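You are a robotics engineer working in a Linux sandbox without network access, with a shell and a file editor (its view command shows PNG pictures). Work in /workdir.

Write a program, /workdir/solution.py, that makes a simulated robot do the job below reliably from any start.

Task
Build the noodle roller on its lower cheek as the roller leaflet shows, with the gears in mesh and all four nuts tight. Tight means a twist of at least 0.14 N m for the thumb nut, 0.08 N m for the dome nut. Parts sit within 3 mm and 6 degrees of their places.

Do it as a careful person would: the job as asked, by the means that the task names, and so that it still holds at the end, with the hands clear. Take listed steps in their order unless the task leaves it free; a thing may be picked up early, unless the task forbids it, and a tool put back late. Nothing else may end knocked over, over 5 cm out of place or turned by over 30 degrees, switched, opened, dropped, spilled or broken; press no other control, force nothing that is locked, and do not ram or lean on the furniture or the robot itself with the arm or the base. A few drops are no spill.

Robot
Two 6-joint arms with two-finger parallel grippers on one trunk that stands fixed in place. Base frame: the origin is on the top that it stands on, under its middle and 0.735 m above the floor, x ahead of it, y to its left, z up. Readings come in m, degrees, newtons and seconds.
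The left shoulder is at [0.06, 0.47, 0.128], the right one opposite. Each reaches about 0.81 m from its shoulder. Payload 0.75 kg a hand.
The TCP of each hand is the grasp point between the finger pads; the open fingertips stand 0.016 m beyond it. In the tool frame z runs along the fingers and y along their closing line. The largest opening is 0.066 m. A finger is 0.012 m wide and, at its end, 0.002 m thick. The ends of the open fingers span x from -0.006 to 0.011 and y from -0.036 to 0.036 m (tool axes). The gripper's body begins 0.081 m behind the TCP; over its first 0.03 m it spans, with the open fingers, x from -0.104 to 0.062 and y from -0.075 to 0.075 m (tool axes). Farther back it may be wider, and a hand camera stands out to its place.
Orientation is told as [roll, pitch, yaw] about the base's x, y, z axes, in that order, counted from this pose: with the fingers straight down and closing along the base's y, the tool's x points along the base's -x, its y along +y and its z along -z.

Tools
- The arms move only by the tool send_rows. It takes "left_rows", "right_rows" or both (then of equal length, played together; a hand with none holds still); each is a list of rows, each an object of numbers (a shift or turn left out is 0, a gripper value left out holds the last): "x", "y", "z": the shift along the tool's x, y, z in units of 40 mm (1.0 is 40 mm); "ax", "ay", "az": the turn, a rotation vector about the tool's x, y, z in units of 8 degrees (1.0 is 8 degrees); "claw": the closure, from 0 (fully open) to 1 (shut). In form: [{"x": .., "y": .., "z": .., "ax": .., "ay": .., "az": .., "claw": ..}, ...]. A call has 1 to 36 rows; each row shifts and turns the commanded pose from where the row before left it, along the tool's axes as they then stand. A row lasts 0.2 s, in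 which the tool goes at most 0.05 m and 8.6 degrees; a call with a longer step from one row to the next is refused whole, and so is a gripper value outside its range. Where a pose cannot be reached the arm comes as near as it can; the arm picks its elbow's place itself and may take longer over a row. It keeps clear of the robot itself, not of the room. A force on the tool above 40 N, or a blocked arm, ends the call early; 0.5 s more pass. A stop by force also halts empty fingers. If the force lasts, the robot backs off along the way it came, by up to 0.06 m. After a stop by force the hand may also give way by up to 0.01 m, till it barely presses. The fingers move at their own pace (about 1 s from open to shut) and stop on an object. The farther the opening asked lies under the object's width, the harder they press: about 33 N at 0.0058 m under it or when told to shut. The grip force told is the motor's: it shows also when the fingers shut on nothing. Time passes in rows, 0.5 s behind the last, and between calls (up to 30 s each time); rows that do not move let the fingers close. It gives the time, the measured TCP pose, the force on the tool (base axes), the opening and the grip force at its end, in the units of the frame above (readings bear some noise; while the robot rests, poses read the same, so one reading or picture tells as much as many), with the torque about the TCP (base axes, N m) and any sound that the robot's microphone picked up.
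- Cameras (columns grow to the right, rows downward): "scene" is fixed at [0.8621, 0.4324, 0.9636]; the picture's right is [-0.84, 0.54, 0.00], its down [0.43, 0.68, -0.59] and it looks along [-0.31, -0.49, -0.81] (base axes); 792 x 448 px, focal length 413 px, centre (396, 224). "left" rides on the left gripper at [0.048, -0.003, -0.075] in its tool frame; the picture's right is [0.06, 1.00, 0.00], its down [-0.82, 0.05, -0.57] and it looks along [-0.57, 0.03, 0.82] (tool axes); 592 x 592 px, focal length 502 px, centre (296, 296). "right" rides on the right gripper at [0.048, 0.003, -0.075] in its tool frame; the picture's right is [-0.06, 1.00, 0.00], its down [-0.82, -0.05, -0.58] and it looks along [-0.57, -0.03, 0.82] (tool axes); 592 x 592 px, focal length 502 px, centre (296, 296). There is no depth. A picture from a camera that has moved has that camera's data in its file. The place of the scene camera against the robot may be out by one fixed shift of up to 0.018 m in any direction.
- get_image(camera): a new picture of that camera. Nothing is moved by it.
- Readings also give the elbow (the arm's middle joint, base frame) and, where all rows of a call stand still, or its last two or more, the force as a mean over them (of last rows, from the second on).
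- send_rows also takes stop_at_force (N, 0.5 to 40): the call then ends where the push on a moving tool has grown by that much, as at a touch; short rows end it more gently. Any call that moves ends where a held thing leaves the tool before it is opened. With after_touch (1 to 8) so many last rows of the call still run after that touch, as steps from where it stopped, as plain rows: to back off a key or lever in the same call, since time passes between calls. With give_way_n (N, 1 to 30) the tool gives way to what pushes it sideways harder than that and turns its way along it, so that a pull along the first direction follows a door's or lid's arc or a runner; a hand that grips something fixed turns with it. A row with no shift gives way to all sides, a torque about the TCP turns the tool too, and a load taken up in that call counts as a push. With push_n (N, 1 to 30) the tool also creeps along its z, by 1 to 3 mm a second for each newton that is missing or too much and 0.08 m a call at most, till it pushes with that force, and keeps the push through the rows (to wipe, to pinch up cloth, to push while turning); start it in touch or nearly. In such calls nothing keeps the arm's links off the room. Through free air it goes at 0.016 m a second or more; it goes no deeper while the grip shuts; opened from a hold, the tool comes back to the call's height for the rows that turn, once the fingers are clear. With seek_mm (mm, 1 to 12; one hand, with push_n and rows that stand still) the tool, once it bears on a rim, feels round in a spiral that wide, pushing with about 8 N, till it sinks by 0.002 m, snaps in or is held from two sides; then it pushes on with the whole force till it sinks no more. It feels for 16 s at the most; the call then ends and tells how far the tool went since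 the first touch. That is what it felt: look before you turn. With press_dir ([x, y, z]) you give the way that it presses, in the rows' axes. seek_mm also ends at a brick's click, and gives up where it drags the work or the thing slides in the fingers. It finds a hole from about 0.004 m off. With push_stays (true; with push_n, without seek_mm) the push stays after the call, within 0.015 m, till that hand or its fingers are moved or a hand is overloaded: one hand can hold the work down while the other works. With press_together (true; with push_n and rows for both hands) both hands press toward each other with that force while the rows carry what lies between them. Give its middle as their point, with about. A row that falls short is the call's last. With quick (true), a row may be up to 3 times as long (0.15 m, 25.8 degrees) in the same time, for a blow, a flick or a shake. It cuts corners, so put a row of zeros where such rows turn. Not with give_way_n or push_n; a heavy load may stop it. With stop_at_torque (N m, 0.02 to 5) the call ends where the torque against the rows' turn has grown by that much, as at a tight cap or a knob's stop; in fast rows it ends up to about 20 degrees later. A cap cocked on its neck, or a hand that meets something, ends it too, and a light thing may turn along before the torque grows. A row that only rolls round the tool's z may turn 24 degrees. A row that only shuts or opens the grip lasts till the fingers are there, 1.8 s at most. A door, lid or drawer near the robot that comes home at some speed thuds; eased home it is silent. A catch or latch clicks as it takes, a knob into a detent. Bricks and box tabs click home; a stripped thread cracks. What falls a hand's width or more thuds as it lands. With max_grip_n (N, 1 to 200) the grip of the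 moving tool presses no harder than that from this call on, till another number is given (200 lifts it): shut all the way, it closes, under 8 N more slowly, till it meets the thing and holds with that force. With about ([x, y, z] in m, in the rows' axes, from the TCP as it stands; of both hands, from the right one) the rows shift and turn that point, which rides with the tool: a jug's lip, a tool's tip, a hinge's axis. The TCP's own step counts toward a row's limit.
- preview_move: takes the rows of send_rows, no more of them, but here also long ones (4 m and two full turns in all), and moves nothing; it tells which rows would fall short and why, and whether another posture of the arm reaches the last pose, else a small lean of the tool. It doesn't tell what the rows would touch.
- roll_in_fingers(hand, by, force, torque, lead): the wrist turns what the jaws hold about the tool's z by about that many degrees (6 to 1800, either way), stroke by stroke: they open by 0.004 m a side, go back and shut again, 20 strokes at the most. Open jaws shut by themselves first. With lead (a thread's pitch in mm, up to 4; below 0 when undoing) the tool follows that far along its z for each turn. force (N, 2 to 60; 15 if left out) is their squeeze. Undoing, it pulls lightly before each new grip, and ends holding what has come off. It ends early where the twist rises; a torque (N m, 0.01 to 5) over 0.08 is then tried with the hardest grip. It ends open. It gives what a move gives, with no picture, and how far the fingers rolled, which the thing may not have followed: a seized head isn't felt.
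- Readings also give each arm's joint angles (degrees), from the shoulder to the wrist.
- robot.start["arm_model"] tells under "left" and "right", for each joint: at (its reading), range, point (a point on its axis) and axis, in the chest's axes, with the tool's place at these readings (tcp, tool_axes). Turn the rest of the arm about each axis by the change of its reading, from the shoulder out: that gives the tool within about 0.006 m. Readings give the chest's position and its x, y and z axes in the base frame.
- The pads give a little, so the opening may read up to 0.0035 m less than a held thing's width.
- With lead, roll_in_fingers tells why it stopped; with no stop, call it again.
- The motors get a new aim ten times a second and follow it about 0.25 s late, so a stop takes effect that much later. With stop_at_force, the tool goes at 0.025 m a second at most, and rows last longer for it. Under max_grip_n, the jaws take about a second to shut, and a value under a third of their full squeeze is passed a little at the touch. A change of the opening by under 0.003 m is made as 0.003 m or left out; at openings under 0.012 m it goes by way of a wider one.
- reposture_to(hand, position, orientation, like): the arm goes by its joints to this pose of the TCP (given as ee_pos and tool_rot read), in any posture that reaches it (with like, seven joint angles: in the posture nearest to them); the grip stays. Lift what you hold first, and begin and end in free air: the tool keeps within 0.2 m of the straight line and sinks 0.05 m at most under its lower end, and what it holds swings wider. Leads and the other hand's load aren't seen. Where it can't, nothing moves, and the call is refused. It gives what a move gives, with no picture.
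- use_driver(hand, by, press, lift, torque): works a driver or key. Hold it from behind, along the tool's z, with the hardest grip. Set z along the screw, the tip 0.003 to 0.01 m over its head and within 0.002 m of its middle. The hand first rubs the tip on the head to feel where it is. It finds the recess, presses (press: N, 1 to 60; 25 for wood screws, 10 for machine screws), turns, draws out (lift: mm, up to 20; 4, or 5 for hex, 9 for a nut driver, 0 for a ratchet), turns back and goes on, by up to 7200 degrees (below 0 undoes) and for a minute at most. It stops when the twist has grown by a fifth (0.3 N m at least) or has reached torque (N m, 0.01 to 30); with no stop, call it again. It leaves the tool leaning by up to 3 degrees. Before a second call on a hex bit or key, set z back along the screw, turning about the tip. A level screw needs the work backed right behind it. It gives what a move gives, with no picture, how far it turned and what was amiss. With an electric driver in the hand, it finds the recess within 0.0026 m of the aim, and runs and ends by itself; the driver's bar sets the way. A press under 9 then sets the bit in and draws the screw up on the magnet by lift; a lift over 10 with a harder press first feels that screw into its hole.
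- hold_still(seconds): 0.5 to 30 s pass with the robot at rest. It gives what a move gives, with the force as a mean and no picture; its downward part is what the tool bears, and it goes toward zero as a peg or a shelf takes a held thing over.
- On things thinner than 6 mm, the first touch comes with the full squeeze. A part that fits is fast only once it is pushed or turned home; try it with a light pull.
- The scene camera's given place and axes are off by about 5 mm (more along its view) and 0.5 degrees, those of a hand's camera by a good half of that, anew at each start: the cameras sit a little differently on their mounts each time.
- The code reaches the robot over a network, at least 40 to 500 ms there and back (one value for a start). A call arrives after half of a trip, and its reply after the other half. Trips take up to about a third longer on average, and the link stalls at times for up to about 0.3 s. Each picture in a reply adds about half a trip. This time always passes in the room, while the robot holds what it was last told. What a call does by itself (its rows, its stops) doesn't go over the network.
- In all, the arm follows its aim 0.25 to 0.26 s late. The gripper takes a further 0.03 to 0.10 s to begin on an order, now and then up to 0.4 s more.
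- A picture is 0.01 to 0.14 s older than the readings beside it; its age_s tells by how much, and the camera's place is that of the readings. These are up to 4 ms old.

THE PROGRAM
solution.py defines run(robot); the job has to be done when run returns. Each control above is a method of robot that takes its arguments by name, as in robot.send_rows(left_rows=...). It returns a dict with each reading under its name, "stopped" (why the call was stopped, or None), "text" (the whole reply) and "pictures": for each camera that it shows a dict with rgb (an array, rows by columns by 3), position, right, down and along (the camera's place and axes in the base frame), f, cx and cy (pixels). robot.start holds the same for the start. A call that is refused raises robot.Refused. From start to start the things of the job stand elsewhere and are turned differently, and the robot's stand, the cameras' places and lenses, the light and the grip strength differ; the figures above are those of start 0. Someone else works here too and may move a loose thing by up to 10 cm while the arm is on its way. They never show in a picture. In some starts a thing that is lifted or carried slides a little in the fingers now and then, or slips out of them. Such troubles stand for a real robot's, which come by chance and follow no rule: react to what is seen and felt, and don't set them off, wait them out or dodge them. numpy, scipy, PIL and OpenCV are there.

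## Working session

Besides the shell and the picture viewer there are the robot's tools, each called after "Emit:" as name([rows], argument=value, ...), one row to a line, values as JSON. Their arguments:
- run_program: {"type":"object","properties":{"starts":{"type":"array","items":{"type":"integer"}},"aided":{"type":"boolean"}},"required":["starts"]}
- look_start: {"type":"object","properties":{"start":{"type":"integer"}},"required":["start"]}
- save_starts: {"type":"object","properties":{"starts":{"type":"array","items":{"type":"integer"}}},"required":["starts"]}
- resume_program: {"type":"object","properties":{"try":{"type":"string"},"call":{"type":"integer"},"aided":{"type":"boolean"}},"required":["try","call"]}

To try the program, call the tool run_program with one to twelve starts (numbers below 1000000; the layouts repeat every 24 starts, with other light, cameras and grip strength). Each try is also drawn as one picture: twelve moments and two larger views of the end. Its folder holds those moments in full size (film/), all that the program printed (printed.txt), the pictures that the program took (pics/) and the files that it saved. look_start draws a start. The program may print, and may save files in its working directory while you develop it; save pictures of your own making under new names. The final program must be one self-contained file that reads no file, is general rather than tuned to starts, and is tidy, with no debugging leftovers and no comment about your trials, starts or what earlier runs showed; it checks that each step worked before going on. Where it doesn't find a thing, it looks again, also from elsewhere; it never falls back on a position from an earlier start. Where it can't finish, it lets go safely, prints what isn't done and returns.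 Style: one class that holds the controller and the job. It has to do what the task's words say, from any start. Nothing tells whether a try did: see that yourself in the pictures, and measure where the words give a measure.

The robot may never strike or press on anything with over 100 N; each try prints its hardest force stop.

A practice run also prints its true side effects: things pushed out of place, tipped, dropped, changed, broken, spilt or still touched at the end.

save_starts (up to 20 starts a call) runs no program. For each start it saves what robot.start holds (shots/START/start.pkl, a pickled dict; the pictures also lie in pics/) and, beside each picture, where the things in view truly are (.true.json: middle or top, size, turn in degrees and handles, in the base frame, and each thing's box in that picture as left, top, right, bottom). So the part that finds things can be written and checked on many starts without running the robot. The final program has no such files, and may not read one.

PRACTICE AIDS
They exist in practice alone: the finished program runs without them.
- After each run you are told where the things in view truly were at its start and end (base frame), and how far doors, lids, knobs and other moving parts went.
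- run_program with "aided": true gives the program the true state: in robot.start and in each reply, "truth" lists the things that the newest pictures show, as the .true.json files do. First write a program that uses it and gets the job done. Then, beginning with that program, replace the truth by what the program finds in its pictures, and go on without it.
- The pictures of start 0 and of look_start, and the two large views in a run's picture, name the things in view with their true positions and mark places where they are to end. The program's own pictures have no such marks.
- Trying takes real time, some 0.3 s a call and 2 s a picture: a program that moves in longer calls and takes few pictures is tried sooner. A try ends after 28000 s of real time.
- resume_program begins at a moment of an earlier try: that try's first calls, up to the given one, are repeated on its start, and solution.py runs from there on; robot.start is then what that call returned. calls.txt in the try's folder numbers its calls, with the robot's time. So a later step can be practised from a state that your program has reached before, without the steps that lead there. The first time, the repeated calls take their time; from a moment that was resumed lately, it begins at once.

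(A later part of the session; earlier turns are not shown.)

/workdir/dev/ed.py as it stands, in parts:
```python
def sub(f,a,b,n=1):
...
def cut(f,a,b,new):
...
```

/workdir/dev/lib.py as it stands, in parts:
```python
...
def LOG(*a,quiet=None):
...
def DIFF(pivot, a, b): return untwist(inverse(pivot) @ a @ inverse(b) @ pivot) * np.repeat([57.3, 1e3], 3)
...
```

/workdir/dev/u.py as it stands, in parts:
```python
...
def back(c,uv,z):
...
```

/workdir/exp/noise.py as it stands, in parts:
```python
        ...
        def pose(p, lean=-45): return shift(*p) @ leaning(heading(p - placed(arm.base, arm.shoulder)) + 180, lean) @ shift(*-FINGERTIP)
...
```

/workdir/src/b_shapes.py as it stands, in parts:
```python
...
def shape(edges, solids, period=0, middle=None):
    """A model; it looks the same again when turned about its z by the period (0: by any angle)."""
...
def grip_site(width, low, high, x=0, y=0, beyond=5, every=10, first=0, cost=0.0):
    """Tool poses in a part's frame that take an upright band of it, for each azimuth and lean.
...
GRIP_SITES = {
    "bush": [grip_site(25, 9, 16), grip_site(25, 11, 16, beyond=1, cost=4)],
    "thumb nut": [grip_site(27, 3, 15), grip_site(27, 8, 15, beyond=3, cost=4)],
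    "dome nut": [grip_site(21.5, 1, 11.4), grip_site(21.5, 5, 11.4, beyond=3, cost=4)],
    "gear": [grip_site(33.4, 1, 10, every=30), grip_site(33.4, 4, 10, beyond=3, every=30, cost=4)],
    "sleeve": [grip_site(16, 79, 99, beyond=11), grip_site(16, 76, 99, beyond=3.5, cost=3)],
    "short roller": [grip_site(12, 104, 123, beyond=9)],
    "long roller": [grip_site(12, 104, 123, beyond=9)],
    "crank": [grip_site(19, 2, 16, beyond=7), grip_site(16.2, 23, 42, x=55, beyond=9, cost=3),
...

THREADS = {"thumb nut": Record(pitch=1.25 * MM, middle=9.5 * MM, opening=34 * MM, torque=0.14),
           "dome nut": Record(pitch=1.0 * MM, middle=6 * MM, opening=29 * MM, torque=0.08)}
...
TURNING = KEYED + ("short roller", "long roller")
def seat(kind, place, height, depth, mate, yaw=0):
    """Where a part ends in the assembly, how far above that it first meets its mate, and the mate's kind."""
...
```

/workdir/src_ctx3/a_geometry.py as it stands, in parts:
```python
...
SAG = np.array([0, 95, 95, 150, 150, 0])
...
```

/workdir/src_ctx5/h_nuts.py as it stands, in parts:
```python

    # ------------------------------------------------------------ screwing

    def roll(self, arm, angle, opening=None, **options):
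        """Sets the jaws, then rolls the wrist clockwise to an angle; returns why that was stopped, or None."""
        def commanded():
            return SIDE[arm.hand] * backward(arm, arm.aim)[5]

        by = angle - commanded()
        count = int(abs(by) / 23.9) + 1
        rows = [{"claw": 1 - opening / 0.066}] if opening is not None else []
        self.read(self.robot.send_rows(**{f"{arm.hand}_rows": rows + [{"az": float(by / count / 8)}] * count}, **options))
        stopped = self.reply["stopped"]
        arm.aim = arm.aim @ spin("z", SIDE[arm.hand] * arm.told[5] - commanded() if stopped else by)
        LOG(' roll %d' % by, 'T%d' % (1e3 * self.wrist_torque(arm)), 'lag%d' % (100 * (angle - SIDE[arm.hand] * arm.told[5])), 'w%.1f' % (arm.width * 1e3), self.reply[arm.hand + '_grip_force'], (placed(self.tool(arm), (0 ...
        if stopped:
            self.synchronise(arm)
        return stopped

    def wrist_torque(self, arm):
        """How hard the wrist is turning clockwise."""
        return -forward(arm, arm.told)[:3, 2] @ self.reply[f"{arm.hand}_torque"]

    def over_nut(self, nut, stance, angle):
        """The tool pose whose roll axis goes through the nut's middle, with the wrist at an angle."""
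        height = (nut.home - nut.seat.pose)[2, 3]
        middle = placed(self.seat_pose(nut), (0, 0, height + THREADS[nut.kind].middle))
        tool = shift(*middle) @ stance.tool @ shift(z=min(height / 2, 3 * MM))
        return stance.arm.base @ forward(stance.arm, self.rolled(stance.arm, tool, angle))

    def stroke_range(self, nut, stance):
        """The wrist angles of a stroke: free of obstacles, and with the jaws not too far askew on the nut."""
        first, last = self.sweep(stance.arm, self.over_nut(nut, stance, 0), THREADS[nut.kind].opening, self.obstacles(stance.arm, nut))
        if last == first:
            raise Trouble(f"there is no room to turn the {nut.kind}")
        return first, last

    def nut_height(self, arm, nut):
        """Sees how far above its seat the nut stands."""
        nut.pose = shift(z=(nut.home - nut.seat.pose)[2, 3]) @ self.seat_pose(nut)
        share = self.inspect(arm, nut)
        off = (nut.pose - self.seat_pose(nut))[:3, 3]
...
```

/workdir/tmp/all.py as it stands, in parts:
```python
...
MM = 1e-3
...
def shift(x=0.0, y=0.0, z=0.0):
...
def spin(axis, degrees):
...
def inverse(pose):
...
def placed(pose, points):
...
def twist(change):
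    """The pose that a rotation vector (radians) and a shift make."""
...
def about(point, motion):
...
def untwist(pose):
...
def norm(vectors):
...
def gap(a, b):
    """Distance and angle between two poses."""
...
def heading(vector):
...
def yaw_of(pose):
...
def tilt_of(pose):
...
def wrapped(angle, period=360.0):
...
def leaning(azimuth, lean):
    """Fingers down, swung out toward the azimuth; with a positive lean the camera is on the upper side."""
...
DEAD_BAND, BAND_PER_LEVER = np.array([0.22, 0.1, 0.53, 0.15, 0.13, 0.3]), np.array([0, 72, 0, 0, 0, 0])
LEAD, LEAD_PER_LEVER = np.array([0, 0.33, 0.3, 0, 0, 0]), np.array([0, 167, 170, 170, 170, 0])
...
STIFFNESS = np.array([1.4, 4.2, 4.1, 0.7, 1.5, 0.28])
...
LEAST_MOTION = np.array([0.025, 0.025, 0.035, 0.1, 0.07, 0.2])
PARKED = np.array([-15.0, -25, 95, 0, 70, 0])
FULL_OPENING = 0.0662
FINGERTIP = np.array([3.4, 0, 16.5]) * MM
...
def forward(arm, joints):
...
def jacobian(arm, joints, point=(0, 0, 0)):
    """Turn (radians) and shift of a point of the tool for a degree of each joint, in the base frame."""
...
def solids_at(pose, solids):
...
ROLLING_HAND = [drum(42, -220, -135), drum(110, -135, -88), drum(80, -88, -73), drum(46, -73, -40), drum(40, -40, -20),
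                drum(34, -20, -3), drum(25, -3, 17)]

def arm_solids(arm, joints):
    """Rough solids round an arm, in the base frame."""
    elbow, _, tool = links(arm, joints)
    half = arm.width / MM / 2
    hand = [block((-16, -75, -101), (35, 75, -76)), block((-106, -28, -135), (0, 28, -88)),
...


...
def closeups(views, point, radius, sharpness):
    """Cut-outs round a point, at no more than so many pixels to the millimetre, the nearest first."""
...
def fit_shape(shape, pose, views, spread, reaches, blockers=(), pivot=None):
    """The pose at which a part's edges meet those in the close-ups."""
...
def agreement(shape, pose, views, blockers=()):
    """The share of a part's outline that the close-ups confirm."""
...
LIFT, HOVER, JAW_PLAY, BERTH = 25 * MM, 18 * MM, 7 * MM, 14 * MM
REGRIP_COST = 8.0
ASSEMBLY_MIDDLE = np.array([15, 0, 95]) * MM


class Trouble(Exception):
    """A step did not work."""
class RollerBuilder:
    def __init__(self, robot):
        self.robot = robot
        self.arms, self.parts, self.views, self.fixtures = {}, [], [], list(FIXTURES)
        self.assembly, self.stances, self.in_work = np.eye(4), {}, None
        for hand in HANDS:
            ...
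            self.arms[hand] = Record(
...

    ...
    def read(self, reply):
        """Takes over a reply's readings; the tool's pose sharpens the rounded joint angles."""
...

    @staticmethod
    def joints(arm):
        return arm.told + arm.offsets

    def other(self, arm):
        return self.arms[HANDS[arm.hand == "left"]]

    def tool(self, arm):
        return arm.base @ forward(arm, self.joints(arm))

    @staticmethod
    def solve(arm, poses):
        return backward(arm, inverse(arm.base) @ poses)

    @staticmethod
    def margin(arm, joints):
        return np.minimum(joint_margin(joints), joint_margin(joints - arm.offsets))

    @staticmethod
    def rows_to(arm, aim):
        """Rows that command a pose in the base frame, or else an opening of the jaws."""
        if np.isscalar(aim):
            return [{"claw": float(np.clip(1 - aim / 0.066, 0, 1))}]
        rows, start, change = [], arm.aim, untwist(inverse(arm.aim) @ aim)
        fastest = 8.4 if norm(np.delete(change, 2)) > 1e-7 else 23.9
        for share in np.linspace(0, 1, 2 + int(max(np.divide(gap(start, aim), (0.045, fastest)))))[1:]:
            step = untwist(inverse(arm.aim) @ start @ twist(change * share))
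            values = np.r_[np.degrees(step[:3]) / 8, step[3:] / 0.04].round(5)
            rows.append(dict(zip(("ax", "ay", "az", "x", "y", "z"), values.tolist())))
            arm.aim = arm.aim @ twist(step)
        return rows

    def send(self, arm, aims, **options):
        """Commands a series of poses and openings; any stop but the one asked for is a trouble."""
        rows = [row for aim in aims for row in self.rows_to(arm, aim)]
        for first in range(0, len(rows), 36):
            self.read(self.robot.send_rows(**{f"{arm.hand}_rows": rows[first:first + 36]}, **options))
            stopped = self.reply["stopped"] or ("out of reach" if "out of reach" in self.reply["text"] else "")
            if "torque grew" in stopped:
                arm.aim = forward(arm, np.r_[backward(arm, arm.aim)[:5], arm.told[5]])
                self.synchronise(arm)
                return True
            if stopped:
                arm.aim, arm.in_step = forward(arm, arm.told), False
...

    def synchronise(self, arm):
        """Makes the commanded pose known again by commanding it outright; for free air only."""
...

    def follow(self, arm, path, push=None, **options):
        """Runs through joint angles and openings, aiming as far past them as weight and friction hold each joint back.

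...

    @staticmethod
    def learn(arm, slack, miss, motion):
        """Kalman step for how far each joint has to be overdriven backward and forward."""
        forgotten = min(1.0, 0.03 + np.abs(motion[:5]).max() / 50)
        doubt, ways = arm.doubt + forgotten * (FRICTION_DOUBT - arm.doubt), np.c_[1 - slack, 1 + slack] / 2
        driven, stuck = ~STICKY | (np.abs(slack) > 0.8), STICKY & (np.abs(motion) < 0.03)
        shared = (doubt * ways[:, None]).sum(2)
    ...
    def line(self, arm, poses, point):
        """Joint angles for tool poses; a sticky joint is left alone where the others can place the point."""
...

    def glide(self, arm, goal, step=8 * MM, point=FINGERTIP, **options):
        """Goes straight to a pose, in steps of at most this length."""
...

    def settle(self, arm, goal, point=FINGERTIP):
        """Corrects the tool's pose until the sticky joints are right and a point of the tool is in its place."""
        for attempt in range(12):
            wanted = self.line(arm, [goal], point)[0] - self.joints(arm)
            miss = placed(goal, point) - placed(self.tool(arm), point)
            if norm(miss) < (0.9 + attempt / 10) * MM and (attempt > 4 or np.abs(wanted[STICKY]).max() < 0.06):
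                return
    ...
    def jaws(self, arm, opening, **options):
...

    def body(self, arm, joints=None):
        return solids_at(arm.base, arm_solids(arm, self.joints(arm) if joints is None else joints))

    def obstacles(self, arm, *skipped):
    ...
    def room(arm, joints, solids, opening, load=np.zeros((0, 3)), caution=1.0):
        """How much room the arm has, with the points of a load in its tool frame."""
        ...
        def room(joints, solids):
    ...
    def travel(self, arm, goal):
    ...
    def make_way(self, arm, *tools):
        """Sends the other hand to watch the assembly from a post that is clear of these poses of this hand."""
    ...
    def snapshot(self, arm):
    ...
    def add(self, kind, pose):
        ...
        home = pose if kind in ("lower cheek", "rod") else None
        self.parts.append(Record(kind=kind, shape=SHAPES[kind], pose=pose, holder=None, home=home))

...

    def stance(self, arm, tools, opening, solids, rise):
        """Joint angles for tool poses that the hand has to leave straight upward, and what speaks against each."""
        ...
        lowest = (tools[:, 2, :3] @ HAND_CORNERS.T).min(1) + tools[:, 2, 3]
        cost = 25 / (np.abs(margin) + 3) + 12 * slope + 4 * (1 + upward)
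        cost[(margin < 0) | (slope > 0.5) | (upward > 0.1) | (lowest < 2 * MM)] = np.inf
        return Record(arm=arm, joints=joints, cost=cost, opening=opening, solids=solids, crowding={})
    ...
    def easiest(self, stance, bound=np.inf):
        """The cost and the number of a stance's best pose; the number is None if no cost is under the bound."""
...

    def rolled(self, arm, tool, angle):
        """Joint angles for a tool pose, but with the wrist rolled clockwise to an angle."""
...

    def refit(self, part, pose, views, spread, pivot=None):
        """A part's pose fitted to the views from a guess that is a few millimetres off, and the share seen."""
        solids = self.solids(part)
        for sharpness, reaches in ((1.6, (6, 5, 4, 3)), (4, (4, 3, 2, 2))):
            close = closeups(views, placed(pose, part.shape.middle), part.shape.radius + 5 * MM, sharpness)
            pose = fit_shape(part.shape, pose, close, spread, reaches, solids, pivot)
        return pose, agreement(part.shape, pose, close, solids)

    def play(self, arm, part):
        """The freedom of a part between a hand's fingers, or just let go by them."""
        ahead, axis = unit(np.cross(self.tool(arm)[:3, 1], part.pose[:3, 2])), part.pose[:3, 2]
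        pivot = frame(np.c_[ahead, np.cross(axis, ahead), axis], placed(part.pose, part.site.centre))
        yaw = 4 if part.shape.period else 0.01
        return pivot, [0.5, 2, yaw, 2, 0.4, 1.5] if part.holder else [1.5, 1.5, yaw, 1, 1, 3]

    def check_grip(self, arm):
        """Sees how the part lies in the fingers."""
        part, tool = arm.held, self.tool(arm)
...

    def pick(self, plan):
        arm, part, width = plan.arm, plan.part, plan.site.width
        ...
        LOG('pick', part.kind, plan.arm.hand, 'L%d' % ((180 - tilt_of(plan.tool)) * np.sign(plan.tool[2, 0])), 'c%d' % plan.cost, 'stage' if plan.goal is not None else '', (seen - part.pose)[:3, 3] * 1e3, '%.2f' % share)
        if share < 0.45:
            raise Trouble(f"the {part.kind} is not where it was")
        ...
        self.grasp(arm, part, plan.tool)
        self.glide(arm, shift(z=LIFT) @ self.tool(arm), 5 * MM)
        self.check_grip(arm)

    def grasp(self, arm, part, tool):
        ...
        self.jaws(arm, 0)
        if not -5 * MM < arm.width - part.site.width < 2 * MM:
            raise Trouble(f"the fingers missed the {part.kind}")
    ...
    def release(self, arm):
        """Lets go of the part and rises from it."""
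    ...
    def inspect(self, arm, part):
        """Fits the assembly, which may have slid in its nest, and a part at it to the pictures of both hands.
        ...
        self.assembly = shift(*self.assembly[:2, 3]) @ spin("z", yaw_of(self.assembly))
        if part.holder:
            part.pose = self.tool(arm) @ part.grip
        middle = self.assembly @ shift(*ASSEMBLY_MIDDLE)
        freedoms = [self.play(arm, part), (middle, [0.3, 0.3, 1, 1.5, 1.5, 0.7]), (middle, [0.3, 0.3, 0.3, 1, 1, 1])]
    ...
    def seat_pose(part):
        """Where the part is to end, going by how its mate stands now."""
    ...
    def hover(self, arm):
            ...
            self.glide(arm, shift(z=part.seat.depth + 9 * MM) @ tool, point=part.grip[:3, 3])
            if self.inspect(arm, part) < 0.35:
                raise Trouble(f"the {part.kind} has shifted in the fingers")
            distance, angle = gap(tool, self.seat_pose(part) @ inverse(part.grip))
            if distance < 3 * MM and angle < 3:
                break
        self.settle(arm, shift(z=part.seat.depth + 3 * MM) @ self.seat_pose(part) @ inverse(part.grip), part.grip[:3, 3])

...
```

```bash
cd /workdir && cp -r src src_ctx6 && cat dev/ed.py && cat > tmp/e.py <<'E'
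exec(open('dev/ed.py').read())
cut('d','    def send(self','    def synchronise','''    def send(self, arm, aims, **options):
        """Commands a series of poses and openings."""
        rows = [row for aim in aims for row in self.rows_to(arm, aim)]
        for first in range(0, len(rows), 36):
            self.read(self.robot.send_rows(**{f"{arm.hand}_rows": rows[first:first + 36]}, **options))
            amiss = self.reply["stopped"] or next((words for words in WARNINGS if words in self.reply["text"]), None)
            if amiss:
                arm.aim, arm.in_step = forward(arm, arm.told), False
                raise Trouble(f"the {arm.hand} arm reported: {amiss}")

''')
cut('d','    def follow(self','    @staticmethod\n    def learn','''    @staticmethod
    def aim_for(arm, joints, slack=0, push=0):
        """The pose to command: as far past the joint angles as weight and friction hold each joint back.

        slack tells how each joint is moving, from -1 to 1; push is the downward force that the tool is to exert.
        """
        lever = jacobian(arm, joints, (0, 0, -0.1))[5]
        lead = LEAD + LEAD_PER_LEVER * lever + (DEAD_BAND - BAND_PER_LEVER * lever) * slack
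        lead += (arm.friction[:, 0] * (1 - slack) + arm.friction[:, 1] * (1 + slack)) / 2
        lead -= np.degrees(push * jacobian(arm, joints, FINGERTIP * (0, 0, 1))[5]) / STIFFNESS
        return forward(arm, joints - arm.offsets + lead)

    def follow(self, arm, path, push=None, point=FINGERTIP):
        """Runs through joint angles. Without a push the tool is in free air, and the friction is learnt.

        In free air a nearly straight arm comes to rest at a sure height only while it stretches, so it ends
        by righting the tool a little about a point.
        """
        slopes = jacobian(arm, path[-1], point)
        stretch = np.linalg.solve(slopes, np.r_[0.7 * slopes[:3, 1], 0, 0, 0])
        if push is None and stretch[2] < -1:
            path = [*path[:-1], *(path[-1] - back * (stretch + SAG / 4) for back in (2, 2, 1, 0))]
        start = before = self.joints(arm)
        slack, aims = np.zeros(6), []
        for joints in path:
            slack, before = np.clip(slack + (joints - before) / LEAST_MOTION, -1, 1), joints
            aims.append(self.aim_for(arm, joints, slack, push or 0))
        self.send(arm, aims)
        miss = before - self.joints(arm)
        miss -= stretch * (stretch @ miss) / (stretch @ stretch + 1)
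        if push is None and np.abs(miss).max() < 1.8:
            self.learn(arm, slack, miss, self.joints(arm) - (path[-2] if len(path) > 3 else start), before - start)

''')
sub('d','''def learn(arm, slack, miss, motion):
        """Kalman step for how far each joint has to be overdriven backward and forward."""
        forgotten = min(1.0, 0.03 + np.abs(motion[:5]).max() / 50)''','''def learn(arm, slack, miss, motion):
        """Kalman step for how far each joint has to be overdriven backward and forward."""
        forgotten = min(1.0, 0.03 + np.abs(motion[:5]).max() / 50)''')
sub('d','''self.learn(arm, slack, miss, self.joints(arm) - (path[-2] if len(path) > 3 else start), before - start)''','''self.learn(arm, slack, miss, np.maximum(np.abs(self.joints(arm) - start), np.ptp(path, axis=0) - 0.5))''')
sub('d','''0.03 + np.abs(motion[:5]).max() / 50''','''0.03 + motion[:5].max() / 50''')
sub('d','''STICKY & (np.abs(motion) < 0.03)''','''STICKY & (motion < 0.03)''')
cut('d','    def glide(self','    def settle','''    def glide(self, arm, goal, step=8 * MM, point=FINGERTIP, push=None):
        """Goes to a pose, a point of the tool moving straight in steps of at most this length."""
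        start = self.tool(arm) @ shift(*point)
        change = untwist(inverse(start) @ goal @ shift(*point))
        count = int(max(norm(change[3:]), 0.15 * norm(change[:3])) / step) + 1
        poses = [start @ twist(change * (k + 1) / count) @ shift(*-point) for k in range(count)]
        self.follow(arm, self.line(arm, poses, point), push, point)

''')
sub('d','for attempt in range(12):','for attempt in range(9):')
sub('d','(attempt > 4 or','(attempt > 3 or')
sub('d','''    def body(self, arm, joints=None):
        return solids_at(arm.base, arm_solids(arm, self.joints(arm) if joints is None else joints))''','''    def body(self, arm, joints=None, opening=None):
        return solids_at(arm.base, arm_solids(arm, self.joints(arm) if joints is None else joints, opening or arm.width))''')
sub('b','def arm_solids(arm, joints):','def arm_solids(arm, joints, opening):') if 'def arm_solids' in open('src/b_shapes.py').read() else sub('a','def arm_solids(arm, joints):','def arm_solids(arm, joints, opening):')
F='b' if 'def arm_solids' in open('src/b_shapes.py').read() else 'a'
sub(F,'half = arm.width / MM / 2','half = opening / MM / 2')
sub('a','PARKED = ','SAG = np.array([0, 0.25, 0, 0, 0, 0])\nPARKED = ')
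sub('d','REGRIP_COST = 8.0\n','REGRIP_COST = 8.0\nMISHAPS = 5\nWARNINGS = ("out of reach", "leant on something")\n')
cut('b','THREADS = {','KEYED = ','''THREADS = {"thumb nut": Record(pitch=1.25 * MM, top=15 * MM, width=27 * MM, twist=0.14),
           "dome nut": Record(pitch=1.0 * MM, top=11.4 * MM, width=21.6 * MM, twist=0.08)}
BITES = np.array([13, 10, 8.5, 7, 5.5]) * MM
KNOB = GRIP_SITES["crank"][1]
''')
sub('b','''"short roller": [grip_site(12, 104, 123, beyond=9)],
    "long roller": [grip_site(12, 104, 123, beyond=9)],''','''"short roller": [grip_site(12, 106, 123, beyond=7)],
    "long roller": [grip_site(12, 106, 123, beyond=7)],''')

# ---- nut planning
cut('f','    def rolled(self',None,'''    def over_nut(self, nut, attitude, height, bite):
        """The tool pose whose axis goes through a nut at this height, with the fingertips a bite past its top."""
        middle = placed(self.seat_pose(nut), (0, 0, height + THREADS[nut.kind].top - 4.5 * MM))
        return shift(*middle) @ attitude @ shift(z=bite + 4.5 * MM * attitude[..., 2, 2] - FINGERTIP[2])

    def stroke(self, nut, stance, height, solids, firm=False):
        """The best stroke for a nut at this height: a tool pose, and the angles between which it can turn clockwise.

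        A light stroke rolls the wrist; a firm one swings the whole hand round the nut's own axis.
        """
        def leeway(angles):
            swung = about(self.seat_pose(nut)[:3, 3], spin("z", -angles)) @ tool
            tools, reached = swung if firm else tool @ spin("z", angles), None
            for angle, joints, slope in zip(angles, self.solve(arm, tools), np.abs(tools[:, 2, 1])):
                if (slope > min(0.3, (2 * bite - 7 * MM) / width) or self.margin(arm, joints) < 0
                        or self.room(arm, joints + SAG, solids, width + JAW_PLAY, caution=0.5) < 0):
                    break
                reached = angle
            return reached

        arm, width = stance.arm, THREADS[nut.kind].width
        turns, best = np.arange(0, 25, 3) if firm else np.arange(0, 330, 4), Record(worth=0, length=0)
        for bite in BITES:
            if best.length < (48 if firm else 300):
                tool = self.over_nut(nut, stance.attitude, height, bite) @ shift(-2.5 * MM * firm)
                first, last = leeway(-turns) or 0, leeway(turns) or 0
                worth = (last - first) * (bite + 10 * MM)
                if worth > best.worth:
                    best = Record(worth=worth, tool=tool, first=first, last=last, length=last - first)
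        return best

    def upright_attitudes(self, nut):
        """For each arm and several directions, the least lean at which it reaches the nut; the least come first."""
        found, leans = [], np.arange(0, 50)
        for arm, swing in product(self.arms.values(), (0, -15, 15, -30, 30, -50, 50)):
            attitudes = leaning(heading(nut.pose[:3, 3] - placed(arm.base, arm.shoulder)) + swing, leans)
            tools = self.over_nut(nut, attitudes, 0, 8 * MM) @ spin("z", 180)
            elbow = self.solve(arm, tools)[:, 2] - max(arm.offsets[2], 0)
            raised = self.solve(arm, shift(z=8 * MM) @ tools @ shift(z=-HOVER))
            for index in np.flatnonzero((elbow > np.where(leans < 10, 55, 34)) & (self.margin(arm, raised) > 0))[:1]:
                found.append((leans[index] + abs(swing) / 50, arm, attitudes[index]))
        return sorted(found, key=lambda entry: entry[0])

    def knob_hold(self, arm, tool):
        """The other hand's best grip on the crank's knob while this one rolls in a pose; or None."""
        (crank,) = self.fitted("crank")
        solids = self.solids() + solids_at(tool, ROLLING_HAND) + self.body(arm, self.solve(arm, tool))[-1:]
        holds = self.stance(self.other(arm), crank.pose @ KNOB.tools, KNOB.width + JAW_PLAY, solids, LIFT)
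        cost, index = self.easiest(holds)
        return None if index is None else Record(cost=cost, tool=KNOB.tools[index], joints=holds.joints[index])

    def nut_stance(self, nut):
        """How a hand best stands over a nut, and for the dome nut how the other one holds the crank meanwhile."""
        best = Record(cost=np.inf)
        for cost, arm, attitude in self.upright_attitudes(nut):
            solids, hold = self.solids(nut), None
            if nut.kind == "dome nut" and cost + 6 < best.cost:
                hold = self.knob_hold(arm, self.over_nut(nut, attitude, 0, 8 * MM))
                cost += hold.cost if hold else np.inf
                solids += self.body(self.other(arm), hold.joints, KNOB.width + JAW_PLAY) if hold else []
            for roll in (180, 0, 135, 225, 90, 270, 45, 315):
                stance = Record(arm=arm, attitude=attitude @ spin("z", roll), hold=hold, rise=MM, drags=[0.09] * 3)
                if cost + 6 < best.cost and abs(stance.attitude[2, 1]) < 0.15:
                    light, firm = (self.stroke(nut, stance, 0, solids, firm).worth for firm in (False, True))
                    stance.cost = cost + 20 / light + 2 / firm + self.misgiving(stance.attitude) if light * firm else np.inf
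                    best = min(best, stance, key=lambda option: option.cost)
        if best.cost == np.inf:
            raise Trouble(f"there is no room to turn the {nut.kind}")
        return best
''')
sub('f','''    def stance(self, arm, tools''','''    def misgiving(self, tools):
        """What it costs to try attitudes of the hand again that have led to mishaps in this step."""
        return sum(4.0 * ((tools[..., :3, :3] * failed[:3, :3]).sum((-1, -2)) > 2.85) for failed in self.failures[1:])

    def stance(self, arm, tools''')
sub('f','+ 12 * slope + 4 * (1 + upward)\n','+ 12 * slope + 4 * (1 + upward) + self.misgiving(tools)\n')
sub('d','self.assembly, self.stances, self.in_work = np.eye(4), {}, None','self.assembly, self.stances, self.in_work, self.failures = np.eye(4), {}, None, []')

open('src/h_nuts.py','w').write('''
    # ------------------------------------------------------------ screwing

    def wrist_torque(self, arm):
        """How hard the wrist is turning clockwise."""
        return -forward(arm, arm.told)[:3, 2] @ self.reply[f"{arm.hand}_torque"]

    def nut_height(self, arm, nut):
        """Sees how far above its seat the nut stands."""
        nut.pose = shift(z=(nut.home - nut.seat.pose)[2, 3]) @ self.seat_pose(nut)
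        share = self.inspect(arm, nut)
        off = (nut.pose - self.seat_pose(nut))[:3, 3]
        LOG('height', off * 1e3, 'was %.1f' % ((nut.home - nut.seat.pose)[2, 3] * 1e3))
        if share < 0.3 or norm(off[:2]) > 3 * MM:
            raise Trouble(f"the {nut.kind} is not seen on its thread")
        nut.home = shift(z=max(off[2], 0)) @ nut.seat.pose
        return max(off[2], 0)

    def begin_stroke(self, nut, stance, height, firm=False):
        """Brings the open jaws round the nut, ready for a stroke, and returns that stroke."""
        arm = stance.arm
        stroke = self.stroke(nut, stance, height, self.obstacles(arm, nut), firm)
        if not stroke.length:
            raise Trouble(f"there is no room to turn the {nut.kind}")
        swung_back = about(self.seat_pose(nut)[:3, 3], spin("z", -stroke.first))
        start = (swung_back if firm else shift(z=-stance.rise)) @ stroke.tool
        self.glide(arm, start, 16 * MM)
        self.settle(arm, start)
        LOG('stroke', stroke.first, stroke.last, 'bite %.1f' % (stroke.worth / stroke.length * 1e3 - 10), 'q3 %d' % arm.told[2], 'rise %.1f' % (stance.rise * 1e3))
        return stroke

    def run_down(self, nut, stance, height):
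        """Turns the nut some way down with a light grip; tells whether it should be on its seat by now.

        The jaws shut only a little below its width, so they cannot shove it if they lose it.
        """
        arm, thread, target = stance.arm, THREADS[nut.kind], max(height - 2.5 * MM, MM) * (height > 1.7 * MM)
        stroke = self.begin_stroke(nut, stance, target)
        aim = self.aim_for(arm, self.solve(arm, shift(z=-stance.rise) @ stroke.tool))
        gain, last, rises = -stance.attitude[2, 2] * thread.pitch / 360, 0, []
        while height > target and len(rises) < 10:
            to_go = (height - target) / gain
            share = min(1, max(90, to_go + (30 if target else -140)) / stroke.length)
            back, (first, last) = last, share * np.array([stroke.first, stroke.last])
            self.send(arm, [thread.width + JAW_PLAY, *aim @ spin("z", np.linspace(back, first, 3)[bool(rises):]),
                            thread.width - 3.5 * MM, *aim @ spin("z", np.linspace(first, last, 3)[1:])], max_grip_n=8)
            rises.append((self.tool(arm) - stroke.tool)[2, 3])
            LOG(' roll %d' % (last - first), 'T%d' % (1e3 * self.wrist_torque(arm)), 'w%.1f' % (arm.width * 1e3), self.reply[arm.hand + '_grip_force'], (self.tool(arm) - stroke.tool)[:3, 3] * 1e3)
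            if arm.width < thread.width - 2.3 * MM:
                break
            height -= gain * (last - first)
            nut.home = shift(z=max(height, 0)) @ nut.seat.pose
            stance.drags.append(self.wrist_torque(arm))
            if abs(sum(rises[-2:])) > 6 * MM:
                break
        stance.rise = np.clip(stance.rise + sum(rises) / (len(rises) + 2), -2 * MM, 3 * MM)
        self.send(arm, [thread.width + JAW_PLAY, *aim @ spin("z", [last / 2, 0])], max_grip_n=200)
        return height <= 0

    def tighten(self, nut, stance):
        """Twists the nut with the hardest grip until the fingers slip on it; tells whether it is tight by then."""
        arm, thread = stance.arm, THREADS[nut.kind]
        for _ in range(4):
            stroke, turned, twists = self.begin_stroke(nut, stance, 0, firm=True), 0, []
            self.jaws(arm, thread.width - JAW_PLAY)
            centre = placed(inverse(self.tool(arm)) @ self.seat_pose(nut), (0, 0, thread.top - 4.5 * MM))
            while len(twists) < 5 and (twists or turned < stroke.length) and arm.width > thread.width - 3 * MM:
                step = 2.5 if twists else min(10, stroke.length - turned)
                swing = about(placed(self.tool(arm), centre), spin("z", -step))
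                self.glide(arm, swing @ self.tool(arm), 14 * MM, centre, push=0)
                twist_now = (self.wrist_torque(arm) - np.median(stance.drags)) / -stance.attitude[2, 2]
                LOG(' twist %d' % (twist_now * 1e3), 'w%.1f' % (arm.width * 1e3), (placed(self.tool(arm), centre) - placed(self.seat_pose(nut), (0, 0, thread.top - 4.5 * MM))) * 1e3)
                twists = twists + [twist_now] if np.mean(twists + [twist_now]) > 0.7 * thread.twist else []
                turned += step
            self.jaws(arm, thread.width + JAW_PLAY)
            if len(twists) == 5 and np.mean(twists[1:]) > 1.1 * thread.twist:
                return True
            if turned < stroke.length:
                break
        return False

    def hold_knob(self, arm, hold, nut):
        """Takes the crank's knob, so that the roller cannot turn along with the dome nut."""
        (crank,) = self.fitted("crank")
        self.make_way(arm, crank.pose @ hold.tool)
        self.jaws(arm, KNOB.width + JAW_PLAY)
        self.travel(arm, self.solve(arm, shift(z=LIFT) @ crank.pose @ hold.tool))
        self.nut_height(arm, nut)
        self.glide(arm, shift(z=3 * MM) @ crank.pose @ hold.tool)
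        self.settle(arm, crank.pose @ hold.tool)
        self.jaws(arm, 0, max_grip_n=12)
        if abs(arm.width - KNOB.width) > 3 * MM:
            raise Trouble("the fingers missed the crank's knob")
        self.glide(arm, self.tool(arm), push=0)

    def leave_knob(self, arm, nut):
        """Swings the crank by its knob to where the leaflet shows it, and lets go."""
        (crank,) = self.fitted("crank")
        for _ in range(4):
            off = np.clip(wrapped(yaw_of(crank.seat.pose) - yaw_of(crank.home)), -20, 20)
            knobs = (crank.pose @ spin("z", [0, off]) @ shift(*KNOB.centre))[:, :3, 3]
            tool = shift(*(knobs[1] - knobs[0])[:2]) @ self.tool(arm)
            joints = self.solve(arm, tool)
            LOG('crank off %.1f' % off, self.margin(arm, joints), self.room(arm, joints, self.obstacles(arm, crank), arm.width, caution=0))
            if (abs(off) < 2.5 or self.margin(arm, joints) < -3
                    or self.room(arm, joints, self.obstacles(arm, crank), arm.width, caution=0) < 0):
                break
            self.glide(arm, tool, 3 * MM, push=0)
            for part in self.fitted():
                if part.kind in TURNING:
                    part.home = part.home @ spin("z", off * np.sign(part.home[1, 3]))
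            self.nut_height(self.other(arm), nut)
        self.jaws(arm, KNOB.width + JAW_PLAY, max_grip_n=200)

    def screw(self, nut):
        """Runs a nut down its thread and tightens it."""
        stance = self.nut_stance(nut)
        arm, height = stance.arm, (nut.home - nut.seat.pose)[2, 3]
        tool = self.over_nut(nut, stance.attitude, height, 8 * MM)
        LOG('screw', arm.hand, '%d' % (180 - tilt_of(tool)), 'c%d' % stance.cost)
        if stance.hold:
            self.hold_knob(self.other(arm), stance.hold, nut)
        else:
            self.make_way(arm, *tool @ spin("z", (-135, -45, 45, 135)))
        self.jaws(arm, THREADS[nut.kind].width + JAW_PLAY, max_grip_n=200)
        self.travel(arm, self.solve(arm, tool @ shift(z=-HOVER)))
        heights, seated = [self.nut_height(arm, nut)], False
        while not (seated and heights[-1] < MM and self.tighten(nut, stance)):
            if len(heights) > 6 and min(heights[-6:]) > min(heights[:-6]) - 0.3 * MM:
                raise Trouble(f"the {nut.kind} does not come tight")
            seated = self.run_down(nut, stance, heights[-1])
            heights.append(self.nut_height(arm, nut))
        self.glide(arm, tool @ shift(z=-HOVER))
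        if self.nut_height(arm, nut) > 1.5 * MM:
            raise Trouble(f"the {nut.kind} has jammed above its seat")
        nut.home = nut.seat.pose
        if stance.hold:
            self.leave_knob(self.other(arm), nut)
''')

# ---- handling
cut('g','    def refit(self','    def play','''    def refit(self, part, pose, views, spread, pivot=None):
        """A part's pose fitted to the views, and the share seen of it; where that is small, wider guesses are tried."""
        def fitted(guess):
            for sharpness, reaches in ((1.6, (6, 5, 4, 3)), (4, (4, 3, 2, 2))):
                close = closeups(views, placed(guess, part.shape.middle), part.shape.radius + 5 * MM, sharpness)
                guess = fit_shape(part.shape, guess, close, spread, reaches, solids, pivot)
            return guess, agreement(part.shape, guess, close, solids)

        solids, pivot = self.solids(part), shift(*placed(pose, part.shape.middle)) if pivot is None else pivot
        fits = [fitted(pose)]
        if fits[0][1] < part.least_share + 0.12:
            changes = np.random.default_rng(0).normal(size=(30, 6)) * spread * np.repeat([np.radians(3), 3 * MM], 3)
            wider = (fitted(pivot @ twist(change) @ inverse(pivot) @ pose) for change in changes)
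            fits += [fit for fit in wider if fit[1] > max(fits[0][1] + 0.1, part.least_share)]
        return max(fits, key=lambda fit: fit[1])

''')
sub('d','pose=pose, holder=None, home=home))','pose=pose, holder=None, home=home,\n                                 least_share=0.4 if kind == "thumb nut" else 0.52))')
cut('g','    def check_grip','    def pick','''    def check_grip(self, arm, view):
        """Sees how the part lies in the fingers; tells whether it is seen there."""
        part, tool = arm.held, self.tool(arm)
        part.pose = tool @ part.grip
        pivot, spread = self.play(arm, part)
        seen, share = self.refit(part, part.pose, [view], spread, pivot)
        LOG('grip', part.kind, DIFF(pivot, seen, part.pose), '%.2f' % share, arm.width)
        part.pose, part.grip = seen, inverse(tool) @ seen
        return share > part.least_share

''')
sub('g','if share < 0.45:','if share < part.least_share:')
sub('g','''        self.glide(arm, shift(z=LIFT) @ self.tool(arm), 5 * MM)
        self.check_grip(arm)
''','''        tool = self.tool(arm)
        self.glide(arm, shift(z=LIFT) @ tool, 5 * MM)
        if (self.tool(arm) - tool)[2, 3] < LIFT / 4:
            self.glide(arm, tool, push=0)
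            self.release(arm)
            raise Trouble(f"the {part.kind} is stuck")
        if not self.check_grip(arm, self.snapshot(arm)):
            raise Trouble(f"the {part.kind} is not seen in the fingers")
''')
sub('g','if not -5 * MM < arm.width - part.site.width < 2 * MM:','if not -3.2 * MM < arm.width - part.site.width < 2 * MM:')
sub('g','''        self.check_grip(arm)
        if "roller"''','''        self.check_grip(arm, self.snapshot(arm))
        if "roller"''')
sub('g','''        if part.holder:
            part.pose = self.tool(arm) @ part.grip
        middle''','''        if part.holder:
            self.check_grip(arm, views[0])
        middle''')
sub('g','''            if self.inspect(arm, part) < 0.35:
                raise Trouble(f"the {part.kind} has shifted in the fingers")
            distance, angle = gap(tool, self.seat_pose(part) @ inverse(part.grip))
            if distance < 3 * MM and angle < 3:
                break
''','''            if self.inspect(arm, part) < part.least_share - 0.05:
                raise Trouble(f"the {part.kind} is not seen in the fingers")
            distance, angle = gap(tool, self.seat_pose(part) @ inverse(part.grip))
            if distance < 3 * MM and angle < 3:
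                break
        joints = self.solve(arm, self.seat_pose(part) @ inverse(part.grip))
        if self.margin(arm, joints) < -6 or self.room(arm, joints, self.solids(), arm.width, caution=0) < -4 * MM:
            raise Trouble(f"the {part.kind} has shifted too far in the fingers")
''')
E
python3 tmp/e.py && python3 - <<'E'
exec(open('/workdir/dev/lib.py').read())
E
```

```text
def sub(f,a,b,n=1):
    f='/workdir/src/'+F[f];t=open(f).read();assert t.count(a)>=1,(f,a);open(f,'w').write(t.replace(a,b) if n==0 else t.replace(a,b,n))
def cut(f,a,b,new):
    f='/workdir/src/'+F[f];t=open(f).read();i=t.index(a);j=t.index(b,i) if b else len(t);open(f,'w').write(t[:i]+new+t[j:])
import os
F={n[0]:n for n in os.listdir('/workdir/src') if n.endswith('.py')}Traceback (most recent call last):
  File "/workdir/tmp/e.py", line 71, in <module>
    sub(F,'half = arm.width / MM / 2','half = opening / MM / 2')
    ~~~^^^^^^^^^^^^^^^^^^^^^^^^^^^^^^^^^^^^^^^^^^^^^^^^^^^^^^^^^
  File "<string>", line 2, in sub
TypeError: string indices must be integers, not 'str'
```

```bash
cd /workdir && ls && ls src src_ctx6 tmp | head -80
```

```text
__pycache__
dev
exp
lay
pics
runs
shots
solution.py
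src
src_ctx3
src_ctx4
src_ctx5
src_ctx6
start0
tmp
src:
a_geometry.py
b_shapes.py
c_vision.py
d_control.py
e_finding.py
f_planning.py
g_handling.py
h_nuts.py
i_job.py

src_ctx6:
a_geometry.py
b_shapes.py
c_vision.py
d_control.py
e_finding.py
f_planning.py
g_handling.py
h_nuts.py
i_job.py

tmp:
a.jpg
all.py
b.jpg
c.jpg
d0.jpg
d0.pk
d1.jpg
d1.pk
det.py
det.sh
dome.pk
e.py
mk.py
nl.py
o0
o1
o2
ov.py
ov0.jpg
ov1.jpg
ov2.jpg
ov3.jpg
pl.py
smoke.py
t.py
t1.py
t2.py
t3.py
t4.py
t5.py
t6.py
v0.png
v1.png
v2.png
v3.png
v4.png
v5.png
```

```bash
cd /workdir && cat dev/ed.py && wc src_ctx6/*.py tmp/e.py && sed -n 60,80p tmp/e.py
```

```text
def sub(f,a,b,n=1):
    f='/workdir/src/'+F[f];t=open(f).read();assert t.count(a)>=1,(f,a);open(f,'w').write(t.replace(a,b) if n==0 else t.replace(a,b,n))
def cut(f,a,b,new):
    f='/workdir/src/'+F[f];t=open(f).read();i=t.index(a);j=t.index(b,i) if b else len(t);open(f,'w').write(t[:i]+new+t[j:])
import os
F={n[0]:n for n in os.listdir('/workdir/src') if n.endswith('.py')}
   279   1595  11469 src_ctx6/a_geometry.py
   203   1492  11207 src_ctx6/b_shapes.py
   503   3420  27028 src_ctx6/c_vision.py
   383   2319  20552 src_ctx6/d_control.py
    71    434   3693 src_ctx6/e_finding.py
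   152   1090   9203 src_ctx6/f_planning.py
   224   1538  13001 src_ctx6/g_handling.py
   112    653   6001 src_ctx6/h_nuts.py
    78    264   3038 src_ctx6/i_job.py
   366   2723  22798 tmp/e.py
  2371  15528 127990 total
        poses = [start @ twist(change * (k + 1) / count) @ shift(*-point) for k in range(count)]
        self.follow(arm, self.line(arm, poses, point), push, point)

''')
sub('d','for attempt in range(12):','for attempt in range(9):')
sub('d','(attempt > 4 or','(attempt > 3 or')
sub('d','''    def body(self, arm, joints=None):
        return solids_at(arm.base, arm_solids(arm, self.joints(arm) if joints is None else joints))''','''    def body(self, arm, joints=None, opening=None):
        return solids_at(arm.base, arm_solids(arm, self.joints(arm) if joints is None else joints, opening or arm.width))''')
sub('b','def arm_solids(arm, joints):','def arm_solids(arm, joints, opening):') if 'def arm_solids' in open('src/b_shapes.py').read() else sub('a','def arm_solids(arm, joints):','def arm_solids(arm, joints, opening):')
F='b' if 'def arm_solids' in open('src/b_shapes.py').read() else 'a'
sub(F,'half = arm.width / MM / 2','half = opening / MM / 2')
sub('a','PARKED = ','SAG = np.array([0, 0.25, 0, 0, 0, 0])\nPARKED = ')
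sub('d','REGRIP_COST = 8.0\n','REGRIP_COST = 8.0\nMISHAPS = 5\nWARNINGS = ("out of reach", "leant on something")\n')
cut('b','THREADS = {','KEYED = ','''THREADS = {"thumb nut": Record(pitch=1.25 * MM, top=15 * MM, width=27 * MM, twist=0.14),
           "dome nut": Record(pitch=1.0 * MM, top=11.4 * MM, width=21.6 * MM, twist=0.08)}
BITES = np.array([13, 10, 8.5, 7, 5.5]) * MM
KNOB = GRIP_SITES["crank"][1]
''')
sub('b','''"short roller": [grip_site(12, 104, 123, beyond=9)],
    "long roller": [grip_site(12, 104, 123, beyond=9)],''','''"short roller": [grip_site(12, 106, 123, beyond=7)],
```

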